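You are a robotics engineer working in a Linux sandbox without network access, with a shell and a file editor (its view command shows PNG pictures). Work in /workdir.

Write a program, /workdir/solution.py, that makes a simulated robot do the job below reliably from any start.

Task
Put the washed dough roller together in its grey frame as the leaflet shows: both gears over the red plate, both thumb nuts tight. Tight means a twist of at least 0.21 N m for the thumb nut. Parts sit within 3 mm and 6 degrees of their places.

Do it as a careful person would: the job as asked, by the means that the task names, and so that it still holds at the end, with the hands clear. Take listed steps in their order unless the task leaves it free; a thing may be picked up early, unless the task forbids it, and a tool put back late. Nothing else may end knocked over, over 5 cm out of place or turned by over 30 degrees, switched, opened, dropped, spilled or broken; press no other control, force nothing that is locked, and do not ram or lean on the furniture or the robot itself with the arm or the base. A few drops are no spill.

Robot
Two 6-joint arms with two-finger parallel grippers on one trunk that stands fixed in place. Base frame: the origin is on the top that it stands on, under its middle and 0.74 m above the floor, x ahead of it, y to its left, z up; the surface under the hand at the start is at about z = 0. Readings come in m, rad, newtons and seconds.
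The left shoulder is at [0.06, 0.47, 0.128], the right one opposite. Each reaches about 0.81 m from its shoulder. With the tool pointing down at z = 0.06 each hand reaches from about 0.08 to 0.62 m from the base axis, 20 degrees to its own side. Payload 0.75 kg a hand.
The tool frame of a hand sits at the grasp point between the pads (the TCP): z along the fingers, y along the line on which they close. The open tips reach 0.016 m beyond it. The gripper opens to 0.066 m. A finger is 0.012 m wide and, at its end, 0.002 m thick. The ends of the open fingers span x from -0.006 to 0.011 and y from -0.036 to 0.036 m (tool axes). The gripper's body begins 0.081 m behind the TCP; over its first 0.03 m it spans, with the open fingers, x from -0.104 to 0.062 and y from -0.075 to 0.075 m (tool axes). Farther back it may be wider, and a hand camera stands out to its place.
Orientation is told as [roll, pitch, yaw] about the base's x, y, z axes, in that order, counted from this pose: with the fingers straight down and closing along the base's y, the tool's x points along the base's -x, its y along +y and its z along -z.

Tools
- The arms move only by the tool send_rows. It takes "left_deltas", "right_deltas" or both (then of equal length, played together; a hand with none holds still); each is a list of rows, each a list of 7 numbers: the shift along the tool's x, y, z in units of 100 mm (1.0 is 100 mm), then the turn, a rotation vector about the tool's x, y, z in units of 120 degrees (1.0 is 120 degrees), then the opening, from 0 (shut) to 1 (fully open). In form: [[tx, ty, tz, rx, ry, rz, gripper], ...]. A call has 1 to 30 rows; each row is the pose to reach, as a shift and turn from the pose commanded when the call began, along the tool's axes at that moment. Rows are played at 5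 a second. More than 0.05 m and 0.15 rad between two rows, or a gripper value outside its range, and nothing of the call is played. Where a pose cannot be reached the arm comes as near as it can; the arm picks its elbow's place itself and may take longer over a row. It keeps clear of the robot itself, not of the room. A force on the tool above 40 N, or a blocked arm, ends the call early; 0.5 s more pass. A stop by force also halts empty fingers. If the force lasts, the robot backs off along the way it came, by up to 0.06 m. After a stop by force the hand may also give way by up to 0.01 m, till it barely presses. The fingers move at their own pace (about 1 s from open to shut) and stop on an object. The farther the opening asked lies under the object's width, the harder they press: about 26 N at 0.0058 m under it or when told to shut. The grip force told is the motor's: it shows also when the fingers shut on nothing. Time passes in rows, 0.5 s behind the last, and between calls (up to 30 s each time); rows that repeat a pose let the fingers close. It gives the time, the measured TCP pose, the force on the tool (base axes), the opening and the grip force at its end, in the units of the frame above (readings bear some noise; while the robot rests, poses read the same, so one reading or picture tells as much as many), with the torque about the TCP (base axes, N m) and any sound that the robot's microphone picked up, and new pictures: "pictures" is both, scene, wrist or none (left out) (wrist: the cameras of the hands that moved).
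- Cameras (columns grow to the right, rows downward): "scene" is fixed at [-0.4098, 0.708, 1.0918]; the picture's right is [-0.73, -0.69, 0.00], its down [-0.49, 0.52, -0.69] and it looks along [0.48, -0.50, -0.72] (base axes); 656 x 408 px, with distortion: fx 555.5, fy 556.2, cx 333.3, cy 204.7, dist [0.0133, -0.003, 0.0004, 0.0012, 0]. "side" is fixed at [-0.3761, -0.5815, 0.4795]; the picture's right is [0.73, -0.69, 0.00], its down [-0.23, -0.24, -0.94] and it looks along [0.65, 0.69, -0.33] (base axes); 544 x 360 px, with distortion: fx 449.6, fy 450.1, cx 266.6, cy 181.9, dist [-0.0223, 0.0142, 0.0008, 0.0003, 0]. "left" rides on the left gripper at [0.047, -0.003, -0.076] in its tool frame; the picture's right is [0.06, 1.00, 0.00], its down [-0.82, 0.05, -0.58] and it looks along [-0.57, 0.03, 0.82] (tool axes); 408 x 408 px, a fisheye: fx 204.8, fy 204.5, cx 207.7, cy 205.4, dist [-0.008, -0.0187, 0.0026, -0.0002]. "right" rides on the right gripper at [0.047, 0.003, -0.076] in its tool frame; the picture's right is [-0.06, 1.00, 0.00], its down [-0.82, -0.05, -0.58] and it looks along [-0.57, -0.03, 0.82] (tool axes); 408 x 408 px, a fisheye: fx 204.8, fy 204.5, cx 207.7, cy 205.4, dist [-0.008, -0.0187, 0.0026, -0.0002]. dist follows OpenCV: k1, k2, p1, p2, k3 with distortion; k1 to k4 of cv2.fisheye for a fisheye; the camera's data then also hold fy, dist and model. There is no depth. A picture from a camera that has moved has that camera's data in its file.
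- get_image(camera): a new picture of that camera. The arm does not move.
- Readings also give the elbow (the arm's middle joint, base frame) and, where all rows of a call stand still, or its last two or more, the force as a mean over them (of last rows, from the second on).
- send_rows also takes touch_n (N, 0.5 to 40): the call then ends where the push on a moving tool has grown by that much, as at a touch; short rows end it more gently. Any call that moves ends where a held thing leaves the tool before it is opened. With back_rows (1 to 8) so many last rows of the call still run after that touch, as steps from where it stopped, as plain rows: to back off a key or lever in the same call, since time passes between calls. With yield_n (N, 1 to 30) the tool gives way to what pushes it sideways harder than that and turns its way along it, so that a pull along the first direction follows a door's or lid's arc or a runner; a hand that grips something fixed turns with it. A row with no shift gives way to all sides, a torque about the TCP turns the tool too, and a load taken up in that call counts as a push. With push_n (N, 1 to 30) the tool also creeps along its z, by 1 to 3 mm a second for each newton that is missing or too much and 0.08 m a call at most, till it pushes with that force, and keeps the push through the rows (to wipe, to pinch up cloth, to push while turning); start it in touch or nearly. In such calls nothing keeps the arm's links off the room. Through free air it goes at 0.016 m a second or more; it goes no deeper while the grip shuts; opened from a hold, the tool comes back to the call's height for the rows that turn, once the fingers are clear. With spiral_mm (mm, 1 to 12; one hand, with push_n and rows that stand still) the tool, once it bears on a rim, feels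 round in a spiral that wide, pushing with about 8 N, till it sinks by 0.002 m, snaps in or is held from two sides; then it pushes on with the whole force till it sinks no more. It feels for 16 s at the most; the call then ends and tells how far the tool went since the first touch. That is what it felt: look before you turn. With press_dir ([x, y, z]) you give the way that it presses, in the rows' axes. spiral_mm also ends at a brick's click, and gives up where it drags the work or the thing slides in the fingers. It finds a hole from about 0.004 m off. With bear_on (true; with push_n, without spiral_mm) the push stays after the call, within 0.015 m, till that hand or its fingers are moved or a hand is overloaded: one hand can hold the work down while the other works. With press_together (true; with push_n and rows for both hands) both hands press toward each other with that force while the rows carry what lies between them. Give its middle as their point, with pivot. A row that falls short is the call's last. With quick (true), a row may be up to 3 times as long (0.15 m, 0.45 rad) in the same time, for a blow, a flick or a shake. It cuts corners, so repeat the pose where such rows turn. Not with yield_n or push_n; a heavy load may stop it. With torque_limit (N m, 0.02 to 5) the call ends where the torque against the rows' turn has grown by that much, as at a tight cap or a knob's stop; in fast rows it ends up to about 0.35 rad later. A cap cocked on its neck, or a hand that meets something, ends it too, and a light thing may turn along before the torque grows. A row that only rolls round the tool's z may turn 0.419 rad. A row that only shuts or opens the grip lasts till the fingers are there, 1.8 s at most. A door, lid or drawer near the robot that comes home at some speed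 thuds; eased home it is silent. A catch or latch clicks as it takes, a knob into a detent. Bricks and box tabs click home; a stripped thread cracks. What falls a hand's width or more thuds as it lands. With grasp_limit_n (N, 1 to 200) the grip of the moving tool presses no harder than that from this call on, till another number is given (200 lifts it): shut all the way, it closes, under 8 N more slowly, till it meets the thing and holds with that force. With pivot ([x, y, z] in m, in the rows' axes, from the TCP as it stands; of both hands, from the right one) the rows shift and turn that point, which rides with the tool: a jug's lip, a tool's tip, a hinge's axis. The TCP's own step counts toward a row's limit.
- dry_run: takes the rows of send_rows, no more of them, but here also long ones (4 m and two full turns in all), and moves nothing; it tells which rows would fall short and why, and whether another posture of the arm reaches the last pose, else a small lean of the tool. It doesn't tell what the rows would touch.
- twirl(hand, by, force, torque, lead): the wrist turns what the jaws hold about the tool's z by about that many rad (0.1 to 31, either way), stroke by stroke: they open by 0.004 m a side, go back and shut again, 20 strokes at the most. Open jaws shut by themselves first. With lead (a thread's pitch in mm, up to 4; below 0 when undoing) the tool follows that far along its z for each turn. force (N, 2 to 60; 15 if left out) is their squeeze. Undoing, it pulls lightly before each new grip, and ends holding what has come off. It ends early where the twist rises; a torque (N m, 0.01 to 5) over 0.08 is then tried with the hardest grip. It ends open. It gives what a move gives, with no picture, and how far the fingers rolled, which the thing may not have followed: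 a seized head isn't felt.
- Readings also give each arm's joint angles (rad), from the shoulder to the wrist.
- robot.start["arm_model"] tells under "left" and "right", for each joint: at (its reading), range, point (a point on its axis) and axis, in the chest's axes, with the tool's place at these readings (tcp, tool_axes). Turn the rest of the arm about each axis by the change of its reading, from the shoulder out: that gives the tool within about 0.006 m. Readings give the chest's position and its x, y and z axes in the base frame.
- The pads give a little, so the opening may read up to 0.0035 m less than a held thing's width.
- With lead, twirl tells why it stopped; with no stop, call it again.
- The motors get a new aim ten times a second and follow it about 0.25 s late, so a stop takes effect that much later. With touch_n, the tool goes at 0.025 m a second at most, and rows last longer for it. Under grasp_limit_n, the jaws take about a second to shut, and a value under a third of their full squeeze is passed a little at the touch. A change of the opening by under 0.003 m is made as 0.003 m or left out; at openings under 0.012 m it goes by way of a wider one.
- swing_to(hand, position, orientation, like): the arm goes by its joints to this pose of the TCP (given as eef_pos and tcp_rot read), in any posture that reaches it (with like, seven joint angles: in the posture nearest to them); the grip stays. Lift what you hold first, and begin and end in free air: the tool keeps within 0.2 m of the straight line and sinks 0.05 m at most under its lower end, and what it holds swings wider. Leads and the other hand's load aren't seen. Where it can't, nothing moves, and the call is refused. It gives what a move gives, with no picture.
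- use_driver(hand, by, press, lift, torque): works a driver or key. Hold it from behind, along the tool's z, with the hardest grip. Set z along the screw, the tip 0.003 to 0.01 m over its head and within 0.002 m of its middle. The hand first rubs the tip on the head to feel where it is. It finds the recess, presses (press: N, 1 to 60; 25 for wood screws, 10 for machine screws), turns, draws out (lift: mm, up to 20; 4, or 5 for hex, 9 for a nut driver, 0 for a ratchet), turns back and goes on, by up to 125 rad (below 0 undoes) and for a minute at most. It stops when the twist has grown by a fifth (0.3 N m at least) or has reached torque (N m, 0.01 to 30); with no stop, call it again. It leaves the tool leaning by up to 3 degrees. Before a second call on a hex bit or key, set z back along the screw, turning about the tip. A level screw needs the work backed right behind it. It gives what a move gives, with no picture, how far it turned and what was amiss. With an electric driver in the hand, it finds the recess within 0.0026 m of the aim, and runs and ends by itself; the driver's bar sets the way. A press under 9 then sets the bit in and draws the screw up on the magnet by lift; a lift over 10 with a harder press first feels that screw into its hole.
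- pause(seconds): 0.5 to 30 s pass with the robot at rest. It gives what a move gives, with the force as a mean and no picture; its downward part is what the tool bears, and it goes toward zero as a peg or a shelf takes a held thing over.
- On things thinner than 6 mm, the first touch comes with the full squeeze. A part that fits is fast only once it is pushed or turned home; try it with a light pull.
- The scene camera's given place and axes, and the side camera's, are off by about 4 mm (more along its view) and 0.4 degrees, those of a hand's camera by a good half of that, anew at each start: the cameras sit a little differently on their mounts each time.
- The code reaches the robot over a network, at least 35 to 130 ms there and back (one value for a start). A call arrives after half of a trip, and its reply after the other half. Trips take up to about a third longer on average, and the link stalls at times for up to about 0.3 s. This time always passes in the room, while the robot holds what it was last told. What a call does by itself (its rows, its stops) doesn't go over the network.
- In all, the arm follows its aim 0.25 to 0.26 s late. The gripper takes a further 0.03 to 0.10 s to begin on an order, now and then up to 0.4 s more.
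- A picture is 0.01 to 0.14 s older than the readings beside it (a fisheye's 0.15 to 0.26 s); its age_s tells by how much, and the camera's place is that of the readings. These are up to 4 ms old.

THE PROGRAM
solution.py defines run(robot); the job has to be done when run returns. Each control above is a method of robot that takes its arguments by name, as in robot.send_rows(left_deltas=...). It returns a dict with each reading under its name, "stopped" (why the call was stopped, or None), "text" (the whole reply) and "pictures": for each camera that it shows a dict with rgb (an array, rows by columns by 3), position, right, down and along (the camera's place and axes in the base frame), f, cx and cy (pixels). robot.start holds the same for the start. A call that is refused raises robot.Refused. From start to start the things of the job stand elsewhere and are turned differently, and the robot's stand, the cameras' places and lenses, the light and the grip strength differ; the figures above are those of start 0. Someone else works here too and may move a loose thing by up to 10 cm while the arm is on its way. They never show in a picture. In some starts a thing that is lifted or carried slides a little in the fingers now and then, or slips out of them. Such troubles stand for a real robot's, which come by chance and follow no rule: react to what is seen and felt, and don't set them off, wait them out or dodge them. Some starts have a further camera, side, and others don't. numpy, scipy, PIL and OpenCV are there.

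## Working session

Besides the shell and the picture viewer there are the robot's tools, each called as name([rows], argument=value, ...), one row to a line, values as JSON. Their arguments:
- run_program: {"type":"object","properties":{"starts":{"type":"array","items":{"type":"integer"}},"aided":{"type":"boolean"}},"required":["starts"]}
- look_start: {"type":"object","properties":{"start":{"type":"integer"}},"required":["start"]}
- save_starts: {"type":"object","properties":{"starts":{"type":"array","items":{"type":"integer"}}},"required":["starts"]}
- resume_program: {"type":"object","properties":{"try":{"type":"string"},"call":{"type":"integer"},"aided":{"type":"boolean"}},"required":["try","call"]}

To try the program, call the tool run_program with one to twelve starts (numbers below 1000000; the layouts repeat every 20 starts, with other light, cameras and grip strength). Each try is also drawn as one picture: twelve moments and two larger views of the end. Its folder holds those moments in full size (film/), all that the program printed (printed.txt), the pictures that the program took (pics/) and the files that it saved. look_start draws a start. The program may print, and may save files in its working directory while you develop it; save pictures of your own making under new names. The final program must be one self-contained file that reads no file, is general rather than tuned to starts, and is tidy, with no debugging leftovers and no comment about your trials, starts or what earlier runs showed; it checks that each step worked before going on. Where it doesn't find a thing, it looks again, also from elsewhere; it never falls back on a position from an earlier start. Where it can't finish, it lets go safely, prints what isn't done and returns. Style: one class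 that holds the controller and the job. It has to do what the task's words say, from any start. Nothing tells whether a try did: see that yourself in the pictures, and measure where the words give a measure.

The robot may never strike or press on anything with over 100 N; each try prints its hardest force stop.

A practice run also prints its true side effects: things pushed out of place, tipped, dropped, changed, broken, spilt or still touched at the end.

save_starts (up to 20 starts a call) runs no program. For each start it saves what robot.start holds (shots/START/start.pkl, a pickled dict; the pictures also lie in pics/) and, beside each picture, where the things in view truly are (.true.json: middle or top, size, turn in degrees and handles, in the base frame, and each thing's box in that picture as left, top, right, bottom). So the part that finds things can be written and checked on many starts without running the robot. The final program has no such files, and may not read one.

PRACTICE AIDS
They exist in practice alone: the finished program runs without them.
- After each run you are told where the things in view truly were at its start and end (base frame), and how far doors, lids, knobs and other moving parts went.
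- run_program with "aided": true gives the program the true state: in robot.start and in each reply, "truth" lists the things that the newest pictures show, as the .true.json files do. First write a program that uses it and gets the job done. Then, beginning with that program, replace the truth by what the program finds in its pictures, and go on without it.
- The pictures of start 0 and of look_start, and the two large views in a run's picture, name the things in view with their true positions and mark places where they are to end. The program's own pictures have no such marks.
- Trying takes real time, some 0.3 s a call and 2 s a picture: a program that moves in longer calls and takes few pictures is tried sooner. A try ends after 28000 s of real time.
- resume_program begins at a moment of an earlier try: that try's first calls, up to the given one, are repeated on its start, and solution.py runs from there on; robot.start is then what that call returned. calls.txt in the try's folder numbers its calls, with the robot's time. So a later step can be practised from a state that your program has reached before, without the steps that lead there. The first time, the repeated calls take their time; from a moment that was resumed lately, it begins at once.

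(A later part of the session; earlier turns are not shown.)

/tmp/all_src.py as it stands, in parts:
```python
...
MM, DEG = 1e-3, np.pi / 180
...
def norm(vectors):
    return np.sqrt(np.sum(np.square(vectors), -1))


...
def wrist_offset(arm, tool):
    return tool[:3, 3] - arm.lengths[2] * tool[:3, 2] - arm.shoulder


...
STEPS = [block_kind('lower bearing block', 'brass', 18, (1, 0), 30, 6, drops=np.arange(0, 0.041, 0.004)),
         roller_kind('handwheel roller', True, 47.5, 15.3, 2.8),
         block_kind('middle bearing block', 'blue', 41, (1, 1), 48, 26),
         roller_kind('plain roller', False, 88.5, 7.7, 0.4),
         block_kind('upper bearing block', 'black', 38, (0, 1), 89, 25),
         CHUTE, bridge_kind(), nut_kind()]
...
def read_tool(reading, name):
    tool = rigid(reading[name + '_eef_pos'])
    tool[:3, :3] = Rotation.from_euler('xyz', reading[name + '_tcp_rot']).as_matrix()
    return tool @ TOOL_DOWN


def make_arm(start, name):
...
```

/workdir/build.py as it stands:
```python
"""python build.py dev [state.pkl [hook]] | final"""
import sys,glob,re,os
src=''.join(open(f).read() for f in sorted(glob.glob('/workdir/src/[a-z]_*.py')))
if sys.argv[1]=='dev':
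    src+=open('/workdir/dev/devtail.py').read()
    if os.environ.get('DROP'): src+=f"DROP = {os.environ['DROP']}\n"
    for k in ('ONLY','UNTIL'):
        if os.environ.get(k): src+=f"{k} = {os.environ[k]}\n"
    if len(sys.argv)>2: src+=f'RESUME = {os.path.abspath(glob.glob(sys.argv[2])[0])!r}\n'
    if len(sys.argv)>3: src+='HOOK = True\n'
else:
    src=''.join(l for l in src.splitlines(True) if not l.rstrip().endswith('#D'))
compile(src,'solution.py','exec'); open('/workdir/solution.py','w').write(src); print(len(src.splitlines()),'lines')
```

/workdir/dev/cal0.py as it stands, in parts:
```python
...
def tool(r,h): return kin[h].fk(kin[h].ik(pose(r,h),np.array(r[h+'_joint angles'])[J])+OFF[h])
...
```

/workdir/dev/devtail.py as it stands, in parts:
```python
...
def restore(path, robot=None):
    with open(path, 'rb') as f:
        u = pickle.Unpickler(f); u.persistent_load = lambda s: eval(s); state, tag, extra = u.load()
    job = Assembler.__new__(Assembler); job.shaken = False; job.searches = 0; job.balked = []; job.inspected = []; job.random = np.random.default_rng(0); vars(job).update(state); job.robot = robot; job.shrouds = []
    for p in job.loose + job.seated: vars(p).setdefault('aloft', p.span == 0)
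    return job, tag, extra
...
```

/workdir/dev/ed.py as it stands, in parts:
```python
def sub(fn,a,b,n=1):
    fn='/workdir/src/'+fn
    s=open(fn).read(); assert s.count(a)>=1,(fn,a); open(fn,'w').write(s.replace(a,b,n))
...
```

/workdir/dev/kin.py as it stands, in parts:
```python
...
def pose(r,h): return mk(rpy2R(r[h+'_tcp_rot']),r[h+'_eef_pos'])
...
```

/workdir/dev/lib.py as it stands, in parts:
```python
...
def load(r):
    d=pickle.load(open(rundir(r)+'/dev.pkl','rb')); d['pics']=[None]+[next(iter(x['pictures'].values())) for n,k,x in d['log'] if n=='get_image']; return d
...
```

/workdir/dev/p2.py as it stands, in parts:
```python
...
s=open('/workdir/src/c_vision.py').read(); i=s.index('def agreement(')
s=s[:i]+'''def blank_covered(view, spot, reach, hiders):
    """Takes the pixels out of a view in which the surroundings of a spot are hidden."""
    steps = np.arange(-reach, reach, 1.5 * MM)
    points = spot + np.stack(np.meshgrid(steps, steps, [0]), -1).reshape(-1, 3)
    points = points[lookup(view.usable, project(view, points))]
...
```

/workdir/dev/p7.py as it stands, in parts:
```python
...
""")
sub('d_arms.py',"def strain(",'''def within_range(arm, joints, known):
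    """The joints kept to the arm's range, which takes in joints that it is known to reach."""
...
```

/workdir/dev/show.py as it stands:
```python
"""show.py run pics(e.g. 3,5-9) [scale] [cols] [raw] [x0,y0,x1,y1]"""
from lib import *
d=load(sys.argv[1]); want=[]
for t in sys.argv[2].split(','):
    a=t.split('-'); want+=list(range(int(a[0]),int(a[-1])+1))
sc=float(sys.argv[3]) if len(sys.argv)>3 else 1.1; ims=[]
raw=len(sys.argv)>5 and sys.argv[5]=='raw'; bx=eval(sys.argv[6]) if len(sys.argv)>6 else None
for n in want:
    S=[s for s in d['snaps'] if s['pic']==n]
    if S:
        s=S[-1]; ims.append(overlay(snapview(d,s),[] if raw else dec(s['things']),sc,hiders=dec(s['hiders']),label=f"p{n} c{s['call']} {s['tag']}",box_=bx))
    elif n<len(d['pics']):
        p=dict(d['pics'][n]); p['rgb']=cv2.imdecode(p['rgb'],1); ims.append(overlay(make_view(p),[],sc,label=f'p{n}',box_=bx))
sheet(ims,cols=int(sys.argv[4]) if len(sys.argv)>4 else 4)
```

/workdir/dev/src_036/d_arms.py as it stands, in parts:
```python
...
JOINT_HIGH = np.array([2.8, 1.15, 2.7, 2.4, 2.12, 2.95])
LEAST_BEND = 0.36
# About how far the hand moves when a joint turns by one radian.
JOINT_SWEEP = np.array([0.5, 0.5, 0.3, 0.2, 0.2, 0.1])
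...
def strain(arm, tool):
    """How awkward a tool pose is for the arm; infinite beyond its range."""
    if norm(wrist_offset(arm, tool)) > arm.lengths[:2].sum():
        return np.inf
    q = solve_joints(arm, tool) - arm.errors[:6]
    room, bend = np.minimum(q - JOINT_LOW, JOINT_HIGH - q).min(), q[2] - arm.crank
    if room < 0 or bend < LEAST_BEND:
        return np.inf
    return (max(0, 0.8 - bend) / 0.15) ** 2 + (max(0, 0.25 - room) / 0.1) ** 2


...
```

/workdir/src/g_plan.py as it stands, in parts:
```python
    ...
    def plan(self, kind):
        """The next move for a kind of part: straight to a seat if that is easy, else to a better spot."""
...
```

```bash
cd /workdir && grep -c 'no grip' runs/038_*/log.txt; grep 'PLAN\|grip\|GIVE\|screwed\|SLIP' runs/038_*/log.txt | cut -c1-150 | tail -14; grep "robot's body" runs/038_*/log.txt | head -3 | cut -c1-420
```

```text
40
2460 p330PLAN thumb nut right from [ 164.6 -397.6 -1.6] to [ 65. 27.] via (([140., -60.]), ([ 0., 0., 1.])) cost 102.4=97.2+1.2+0.0 tilt 40 drop 0.0
2463 p331PLAN thumb nut right from [ 164.2 -397.2 -1.6] to [ 65. 27.] via (([140., -60.]), ([ 0., 0., 1.])) cost 126.5=121.2+1.2+0.0 tilt 40 drop 0.0
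2472 p332  gripped 27.0 [-0.1 -0.2 0.5 0.2 -0.4 0.2]
2481 p334PLAN thumb nut right from [140. -60. 0.] to [ 65. 27.] via None cost 4.1=0.0+4.1+0.0 tilt 0 drop 0.0
2483 p335PLAN thumb nut right from [143.8 -62.9 15. ] to [ 65. 27.] via (([136. , -53.1]), ([-1., 0., 0.])) cost 81.2=-0.0+0.0+0.0 tilt 0 drop 0.0
2491 p336  gripped 26.9 [-2. 0.1 0.1 0.6 0.5 0.1]
2501 p338PLAN thumb nut right from [136. -53.1 15. ] to [ 65. 27.] via (([140., -60.]), ([ 0., 0., 1.])) cost 7.1=1.2+1.8+0.0 tilt 40 drop 0.0
2508 p339  gripped 27.0 [ 0.3 0. 0.1 0.4 -0.3 -0.1]
2518 p341PLAN thumb nut right from [140. -60. 0.] to [ 65. 27.] via None cost 4.1=0.0+4.1+0.0 tilt 0 drop 0.0
2525 p342  gripped 26.9 [ 0. 0.5 -0.8 0.1 0.2 0. ]
2528 p343SLIP thumb nut [221.8 -29.6 133.9]
2536 p346PLAN thumb nut right from [171.5 -80.5 0. ] to [ 65. 27.] via None cost 4.1=0.0+4.1+0.0 tilt 0 drop 0.0
2544 p347  gripped 26.9 [-0.2 -0.6 0.5 0.4 0. 0.1]
2685 p349  screwed 0.315 base 0.059 h -0.92 strained 0.3
828 p0     > send_rows right hand out of reach, approached as far as the arm can: row 21 (row 21: the arm would meet the robot's body; short by 0.006 m and 0.0 rad)
828 p0  STOP send_rows right hand out of reach, approached as far as the arm can: row 21 (row 21: the arm would meet the robot's body; short by 0.006 m and 0.0 rad) at [ 169.6 -408.2 92.6] w 65.8
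832 p1     > send_rows right hand out of reach, approached as far as the arm can: row 1 (row 1: the arm would meet the robot's body; short by 0.008 m and 0.017 rad)
```

```bash
cd /workdir && awk '$1>=2463 && $1<=2500' runs/038_*/log.txt | grep -v 'settle\|CHECK' | cut -c1-140; cd dev; python show.py 038_start39 332-335 1.6 4 no 90,80,320,310
```

```text
2463 p331  close look 0.8 [-0.3 0.4 0. 0. -0. 10.4] z -0.5
2463 p331PLAN thumb nut right from [ 164.2 -397.2 -1.6] to [ 65. 27.] via (([140., -60.]), ([ 0., 0., 1.])) cost 126.5=121.2+1.2+0.0 tilt 40
2464 p331! swing refused 68, in call
2466 p332  close look 0.82 [ 0.2 0.3 0. -0. 0. -3.5] z 0.7
2472 p332  gripped 27.0 [-0.1 -0.2 0.5 0.2 -0.4 0.2]
2474 p333  held 0.56 0.49 0.83 [-0.8 0.3 0.8 0.3 2.7 0.2] w 26.9
2476 p334  held 0.48 0.36 0.84 [ 0.7 0.1 -0.4 0.2 1.2 0.1] w 26.9
2478 p334  set down [ 1.4 -5.6 -7.9 -1.7 -0.3 -0. ]
2481 p334PLAN thumb nut right from [140. -60. 0.] to [ 65. 27.] via None cost 4.1=0.0+4.1+0.0 tilt 0 drop 0.0
2483 p335  unlist thumb nut [140. -60.] 0.53 0.52 0.43
2483 p335  close look 0.82 [ 0. 0. 0. 0. 0. 0.] z False
2483 p335PLAN thumb nut right from [143.8 -62.9 15. ] to [ 65. 27.] via (([136. , -53.1]), ([-1., 0., 0.])) cost 81.2=-0.0+0.0+0.0 tilt 0 dr
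2486 p336  close look 0.72 [ 0. 1.6 -0.3 -0.1 0. 0. ] z -2.4
2491 p336  gripped 26.9 [-2. 0.1 0.1 0.6 0.5 0.1]
2493 p337  held 0.67 0.71 0.77 [-0.6 0.1 0.4 0.2 -0.5 -0.2] w 26.9
2496 p338  held 0.64 0.73 0.77 [ 0.3 0.1 -0.9 0.1 -2. 0.4] w 26.9
2498 p338  set down [ 0.3 -0.8 2. -0.2 0. -0.1]
```

View /workdir/v/a.png

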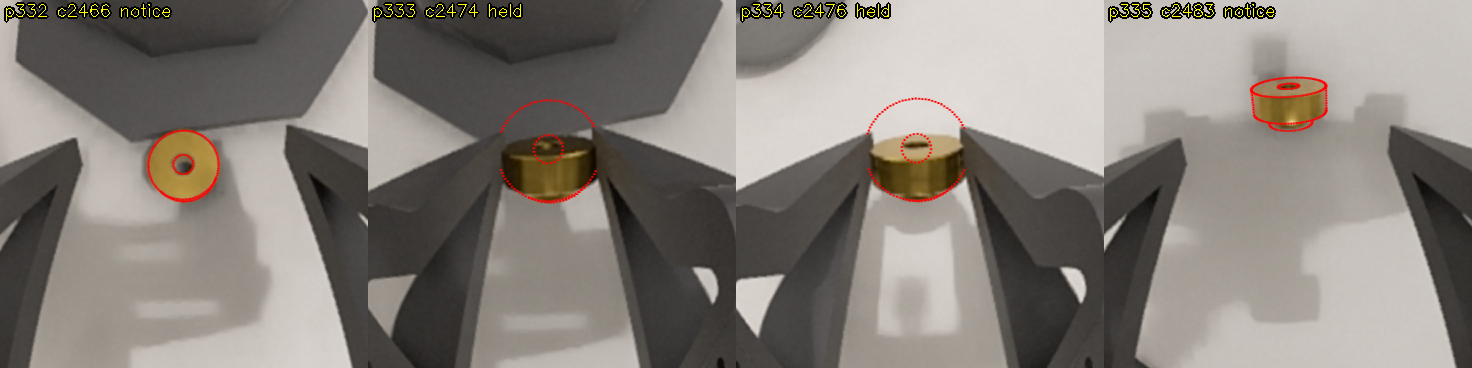

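```bash
cd /workdir/dev && cat > t66.py <<'EOF'
from lib import *
B=[];G=[]
for run in ['037_start27','037_start39','038_start39']:
    d=pickle.load(open('/workdir/runs/'+run+'/dev.pkl','rb')); st=pickle.load(open('/workdir/runs/037'+run[3:]+'/dev.pkl','rb'))['log'][0][2]; arms={n:make_arm(st,n) for n in('left','right')}
    for name,k,r in d['log']:
        if name=='send_rows':
            n='left' if 'left_deltas' in k else 'right'; t=read_tool(r,n)
            (B if "robot's body" in r['text'] else G).append([norm((t[:3,3]-arms[n].shoulder)[:2])/MM,t[2,3]/MM])
B=np.array(B);G=np.array(G); print(np.percentile(B,[0,5,25,50,75,95,100],axis=0).T); print(G[np.argsort(G[:,0])][:200:20].T)
EOF
python t66.py
```

```text
[[ 111.45  114.18  119.09  121.13  122.41  126.75  132.22]
 [  83.5    90.41   94.7    95.5    96.     97.2   107.2 ]]
[[ 110.48  115.83  118.49  119.51  120.85  121.8   123.11  124.57  131.3   145.83]
 [ 163.6   168.3   141.6   142.2    94.5   166.    166.9   164.8   137.1    81.8 ]]
```

```bash
cd /workdir/dev && python - <<'EOF'
from ed import *
sub('d_arms.py',"""    if norm(wrist_offset(arm, tool)) > arm.lengths[:2].sum():
""","""    if norm(wrist_offset(arm, tool)) > arm.lengths[:2].sum() or norm(tool[:2, 3] - arm.shoulder[:2]) < LEAST_REACH:
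""")
sub('d_arms.py',"LEAST_BEND = 0.36\n","LEAST_BEND, LEAST_REACH = 0.36, 0.134\n")
EOF
cat > t67.py <<'EOF'
from lib import *
for f,k in (('037_start39/state_827_plan.pkl',7),('037_start27/state_330_plan.pkl',4)):
    job,_,_=restore('/workdir/runs/'+f); p=job.plan(STEPS[k])
    if p: t=p.part.pose@p.pick.alike@p.pick.grasp.tool; print(norm(t[:2,3]-p.pick.arm.shoulder[:2]),t[:3,2])
job,_,_=restore(glob.glob('/workdir/runs/038_start39/state_2463_plan.pkl')[0])
d=load('038_start39'); s=[s for s in d['snaps'] if s['pic']==333][0]; t=s['fingers'][2]; print(norm(t[:2,3]-job.arms[0].shoulder[:2]),t[:3,2],t[:3,0])
EOF
python t67.py
```

```text
PLAN thumb nut right from [ 166.11 -397.19 0. ] to [ 65. 27.] via (([140., -60.]), ([ 0., 0., 1.])) cost 5.7=0.9+0.7+0.0 tilt 30 drop 0.0
0.13649421835415976 [-0.44 -0.25 -0.87]
PLAN upper bearing block left from [ -7.02 284.65 11.5 ] to [ 65. 0.] via (([ 140., 0.]), ([ 0., 0., 1.])) cost 25.4=7.2+0.7+12.0 tilt 60 drop 0.0
0.1868378991345924 [-0.86 -0.07 -0.5 ]
0.13886401551852143 [-0.53 -0.37 -0.76] [-0.62 -0.44  0.65]
```

```bash
cd /workdir/dev && python - <<'EOF'
from ed import *
sub('d_arms.py',""" or norm(tool[:2, 3] - arm.shoulder[:2]) < LEAST_REACH:
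""",""":
""")
sub('d_arms.py',"LEAST_BEND, LEAST_REACH = 0.36, 0.134\n","LEAST_BEND = 0.36\n")
sub('d_arms.py',"""    return (max(0, 0.8 - bend) / 0.15) ** 2 + (max(0, 0.25 - room) / 0.1) ** 2
""","""    near_foot = max(0, 0.15 - norm(tool[:2, 3] - arm.shoulder[:2]))
    return (max(0, 0.8 - bend) / 0.15) ** 2 + (max(0, 0.25 - room) / 0.1) ** 2 + (near_foot / 0.002) ** 2
""")
EOF
python t67.py; cd ..; python build.py dev runs/037_start25/state_239_slip.pkl; echo "UNTIL = 4" >> solution.py
```

```text
PLAN thumb nut right from [ 166.11 -397.19 0. ] to [ 65. 27.] via (([140., -60.]), ([ 0., 0., 1.])) cost 43.3=38.0+1.2+0.0 tilt 40 drop 0.0
0.13786716563347134 [-0.56 -0.32 -0.77]
PLAN upper bearing block left from [ -7.02 284.65 11.5 ] to [ 65. 0.] via (([ 140., 0.]), ([ 0., 0., 1.])) cost 25.4=7.2+0.7+12.0 tilt 60 drop 0.0
0.1868378991345924 [-0.86 -0.07 -0.5 ]
0.13886401551852143 [-0.53 -0.37 -0.76] [-0.62 -0.44  0.65]
2419 lines
```

resume_program(try="037_start25", call=239, aided=true)

```text
start 25: the program ran to its end; ended at 1043 s after 210 calls; force stops 0; side effects: none; picture: runs/039_start25/film.png
truly, at the start (base frame, m): lower bearing block middle [0.23, -0.327, 0.009], turned 158.0 degrees; lower bearing block middle [0.464, -0.49, 0.009], turned -113.0 degrees; middle bearing block middle [0.463, -0.402, 0.021], turned -66.0 degrees; middle bearing block middle [0.194, -0.188, 0.021], turned -125.0 degrees; upper bearing block middle [0.552, -0.362, 0.019], turned -59.0 degrees; upper bearing block middle [0.373, -0.405, 0.019], turned 140.0 degrees; handwheel roller middle [0.163, 0.159, 0.036], turned -89.0 degrees; plain roller middle [0.253, 0.168, 0.036], turned -89.0 degrees; dough chute middle [0.516, 0.232, 0.017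], turned -38.0 degrees; dough chute middle [0.369, -0.302, 0.017], turned 163.0 degrees; bridge bar middle [0.461, -0.034, 0.006], turned -89.0 degrees; thumb nut middle [0.461, 0.139, 0.008], turned 4.0 degrees; thumb nut middle [0.133, -0.287, 0.008], turned -146.0 degrees; roller rest middle [0.207, 0.174, 0.02], turned -89.0 degrees
truly, at the end (base frame, m): lower bearing block middle [0.32, -0.015, 0.039], turned 90.0 degrees; lower bearing block middle [0.32, -0.145, 0.039], turned 90.0 degrees; middle bearing block middle [0.32, -0.145, 0.069], turned -90.0 degrees; middle bearing block middle [0.32, -0.015, 0.069], turned -90.0 degrees; upper bearing block middle [0.32, -0.145, 0.108], turned 90.0 degrees; upper bearing block middle [0.32, -0.015, 0.108], turned 90.0 degrees; handwheel roller middle [0.32, -0.094, 0.048], turned -90.0 degrees; plain roller middle [0.32, -0.086, 0.089], turned -90.0 degrees; dough chute middle [0.516, 0.232, 0.017], turned -38.0 degrees; dough chute middle [0.369, -0.302, 0.017], turned 163.0 degrees; bridge bar middle [0.46, -0.034, 0.006], turned -88.0 degrees; thumb nut middle [0.461, 0.139, 0.008], turned 4.0 degrees; thumb nut middle [0.133, -0.287, 0.008], turned -146.0 degrees; roller rest middle [0.207, 0.174, 0.02], turned -89.0 degrees
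The upper bearing block slipped out of the fingers.
Done. The thumb nuts took  N m.
calls 449 pics 75 cpu 186
```

```bash
cd /workdir && grep 'PLAN\|grip\|GIVE\|inspect\|unlist\|STOP' runs/039_*/log.txt | cut -c1-140 | head -40
```

```text
279 p19 ! inspect upper bearing block [288.7 -84.9 48. ] 5 0.48 (([288.2, -82.7, 64.4]), ([-0., 0., 1.]))
292 p24 ! inspect upper bearing block [ 324.7 -768.5 15.1] 5 0.33 (([ 322.2, -772.1, 28.6]), ([-0.7, -0.7, 0.2]))
304 p29 ! inspect upper bearing block [ 322.9 -199.2 8.5] 5 0.37 (([ 330.4, -186.1, 6.5]), ([-1., -0., 0.]))
314 p34 ! inspect upper bearing block [ 368. -178.6 15.8] 5 0.46 (([ 334.5, -168.4, 41.4]), ([-0., 0., 1.]))
345 p48 PLAN upper bearing block right from [ 546.7 -361.1 -0. ] to [ 65. 0.] via None cost 5.9=0.3+5.6+0.0 tilt 20 drop 0.0
353 p49   gripped 22.1 [-0.6 0.4 -0.4 0.3 0. 0. ]
370 p52 PLAN upper bearing block left from [ 461.1 854.3 0. ] to [-65. 0.] via None cost 7.1=2.5+4.6+0.0 tilt 30 drop 0.0
373 p53   unlist upper bearing block [ 461.1 854.3] 0.48 0.39 0.21
373 p53 PLAN upper bearing block left from [ 526.7 49.1 11.5] to [-65. 0.] via (([ 100., -100.]), ([ 0., 0., 1.])) cost 28.4=10.8+1.2+12.0 t
376 p54   unlist upper bearing block [ 526.7 49.1] 0.49 0.94 0.49
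389 p60 ! inspect upper bearing block [ 487. 61. 19.] 4 0.35 (([ 510.4, 43.5, 19.6]), ([-1., 0., 0.]))
389 p60 PLAN upper bearing block left from [ 514.6 20.9 11.5] to [-65. 0.] via (([123.5, -9.5]), ([ 0., 1., 0.])) cost 33.0=17.1+8.1+0.0 til
392 p61 PLAN upper bearing block left from [ 494.4 60.8 11.5] to [-65. 0.] via (([ 159., -140.]), ([-1., 0., 0.])) cost 98.6=16.8+0.6+0.0 ti
395 p62 PLAN upper bearing block left from [ 509.5 24.7 11.5] to [-65. 0.] via (([ 90.5, 23.5]), ([ 0., 1., 0.])) cost 30.1=16.6+1.2+0.0 til
397 p63 PLAN upper bearing block left from [ 507.8 23.7 11.5] to [-65. 0.] via (([ 90.5, 23.5]), ([ 0., 1., 0.])) cost 29.8=16.5+1.0+0.0 til
399 p64 PLAN upper bearing block left from [ 507.3 24.1 11.5] to [-65. 0.] via (([ 90.5, 23.5]), ([ 0., 1., 0.])) cost 30.2=16.5+1.4+0.0 til
410 p67   gripped 37.4 [ 0.4 -0.7 0.8 -0.3 -0.2 -0.1]
420 p69 PLAN upper bearing block left from [ 90.5 23.5 19. ] to [-65. 0.] via None cost 12.4=7.2+5.1+0.0 tilt 50 drop 0.0
427 p70   gripped 22.1 [ 0.3 -1.6 1.3 -0.8 -0.3 -0.2]
```

```bash
cd /workdir && python build.py final && awk 'length>120' solution.py | wc -l; grep -n '#' solution.py | grep -v -- '-----' | cut -c1-150; grep -n 'log(\|snap(\|note(\|checkpoint\|open(\|truth\|pickle\|print(' solution.py | cut -c1-140; python - <<'EOF'
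import ast,re,builtins,symtable
s=open('/workdir/solution.py').read(); t=ast.parse(s)
names=set()
for n in ast.walk(t):
    if isinstance(n,(ast.FunctionDef,ast.ClassDef)): names.add(n.name)
for n in t.body:
    if isinstance(n,ast.Assign):
        for x in ast.walk(n.targets[0]):
            if isinstance(x,ast.Name): names.add(x.id)
    if isinstance(n,(ast.Import,ast.ImportFrom)): names|={a.asname or a.name for a in n.names}
print('unused',[n for n in names if len(re.findall(r'\b'+n+r'\b',s))<2])
def walk(tb):
    for sy in tb.get_symbols():
        if sy.is_global() and sy.is_referenced() and sy.get_name() not in names and not hasattr(builtins,sy.get_name()): print('undefined',tb.get_name(),sy.get_name())
    for c in tb.get_children(): walk(c)
walk(symtable.symtable(s,'s','exec'))
for f in ast.walk(t):
    if isinstance(f,ast.FunctionDef):
        st={x.id for x in ast.walk(f) if isinstance(x,ast.Name) and isinstance(x.ctx,ast.Store)}|{a.arg for a in f.args.args}
        ld={x.id for x in ast.walk(f) if isinstance(x,ast.Name) and isinstance(x.ctx,ast.Load)}
        u=st-ld-{'_','self'}
        if u: print('unused local',f.name,u)
print([n.name for n in t.body if isinstance(n,ast.ClassDef)])
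EOF
```

```text
2254 lines
0
89:# Joints: waist, shoulder, elbow, forearm roll, wrist pitch, wrist roll.
253:# In the frame's axes x runs along the rollers toward the red plate.
323:# The space over the frame that a part which has fallen on it may take up.
429:        # A finger has to lie across a flange: along the channel between the flanges it would wedge.
923:# About how far the hand moves when a joint turns by one radian.
925:# What the readings may be off by: joint zeros; sag of shoulder, elbow and wrist; the camera's mount.
927:# How far a joint's aim leads the joint: a constant, by its load, by its way, and by both.
1040:# Offsets in millimetres at which a part is offered to its seat, one after the other.
1045:# Ways to start or end a journey: how far up, how far away from the frame, and how far the arm leans back.
1048:# Places from which an arm looks round: x, y toward its own side, z, yaw toward the other side, pitch.
2189:        print('The %s slipped out of the fingers.' % kind.name)
2247:            print('Done. The thumb nuts took %s N m.' % twists)
2249:            print('Not done: %s. Still to set in: %s.' % (error, ', '.join(kind.name for kind in self.to_do())))
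unused ['JOINTS', '__init__']
undefined top side
undefined top piece
['Assembler']
```

```bash
cd /workdir && grep -n "JOINTS" src/*.py solution.py | head; wc -l solution.py; ls
```

```text
src/d_arms.py:5:JOINTS = [0, 1, 3, 4, 5, 6]
solution.py:919:JOINTS = [0, 1, 3, 4, 5, 6]
2254 solution.py
build.py
dev
pics
runs
shots
solution.py
src
start0
up.py
v
```

```bash
cd /workdir && sed -n 1,20p src/d_arms.py && sed -i '/^JOINTS = \[0, 1, 3, 4, 5, 6\]$/d' src/d_arms.py && python build.py final && wc -l solution.py && python -c "import ast,sys;ast.parse(open('solution.py').read());import solution;print('ok')" && md5sum solution.py && cp solution.py dev/solution_final_a.py && sed -n 1,12p src/d_arms.py
```

```text
# ---------------------------------------------------------------- the arms

JOINTS = [0, 1, 3, 4, 5, 6]
JOINT_LOW = np.array([-2.8, -1.6, 0.0, -2.4, 0.35, -2.95])
JOINT_HIGH = np.array([2.8, 1.15, 2.7, 2.4, 2.12, 2.95])
LEAST_BEND = 0.36
# About how far the hand moves when a joint turns by one radian.
JOINT_SWEEP = np.array([0.5, 0.5, 0.3, 0.2, 0.2, 0.1])
# What the readings may be off by: joint zeros; sag of shoulder, elbow and wrist; the camera's mount.
ERROR_SPREAD = np.array([18, 10, 8, 40, 30, 50, 10, 10, 30, 0.4, 0.4, 0.7, 3, 3, 3]) * 1e-3
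# How far a joint's aim leads the joint: a constant, by its load, by its way, and by both.
LAG = np.array([[0, 0, 3, 0], [6, -44, 16, 0], [0, -17, 10, 0], [0, 0, 4, 0], [0, 0, 4.5, 0], [0, 0, 5, 0]]) * 1e-3
LAG_SPREAD = np.array([[1, 0, 1.5, 0], [5, 12, 4, 6], [4, 12, 3, 6], [1, 30, 2, 0], [1, 30, 2, 0], [1, 0, 2, 0]]) * 1e-3
AIM_SCATTER = np.array([2, 2.5, 3, 3, 3.5, 3]) * 1e-3


def read_tool(reading, name):
    tool = rigid(reading[name + '_eef_pos'])
2253 lines
2253 solution.py
ok
7655f8d9efd2bfb2dc9fd63c7bf2db4d  solution.py


# ---------------------------------------------------------------- the arms

JOINT_LOW = np.array([-2.8, -1.6, 0.0, -2.4, 0.35, -2.95])
JOINT_HIGH = np.array([2.8, 1.15, 2.7, 2.4, 2.12, 2.95])
LEAST_BEND = 0.36
# About how far the hand moves when a joint turns by one radian.
JOINT_SWEEP = np.array([0.5, 0.5, 0.3, 0.2, 0.2, 0.1])
# What the readings may be off by: joint zeros; sag of shoulder, elbow and wrist; the camera's mount.
ERROR_SPREAD = np.array([18, 10, 8, 40, 30, 50, 10, 10, 30, 0.4, 0.4, 0.7, 3, 3, 3]) * 1e-3
# How far a joint's aim leads the joint: a constant, by its load, by its way, and by both.
```

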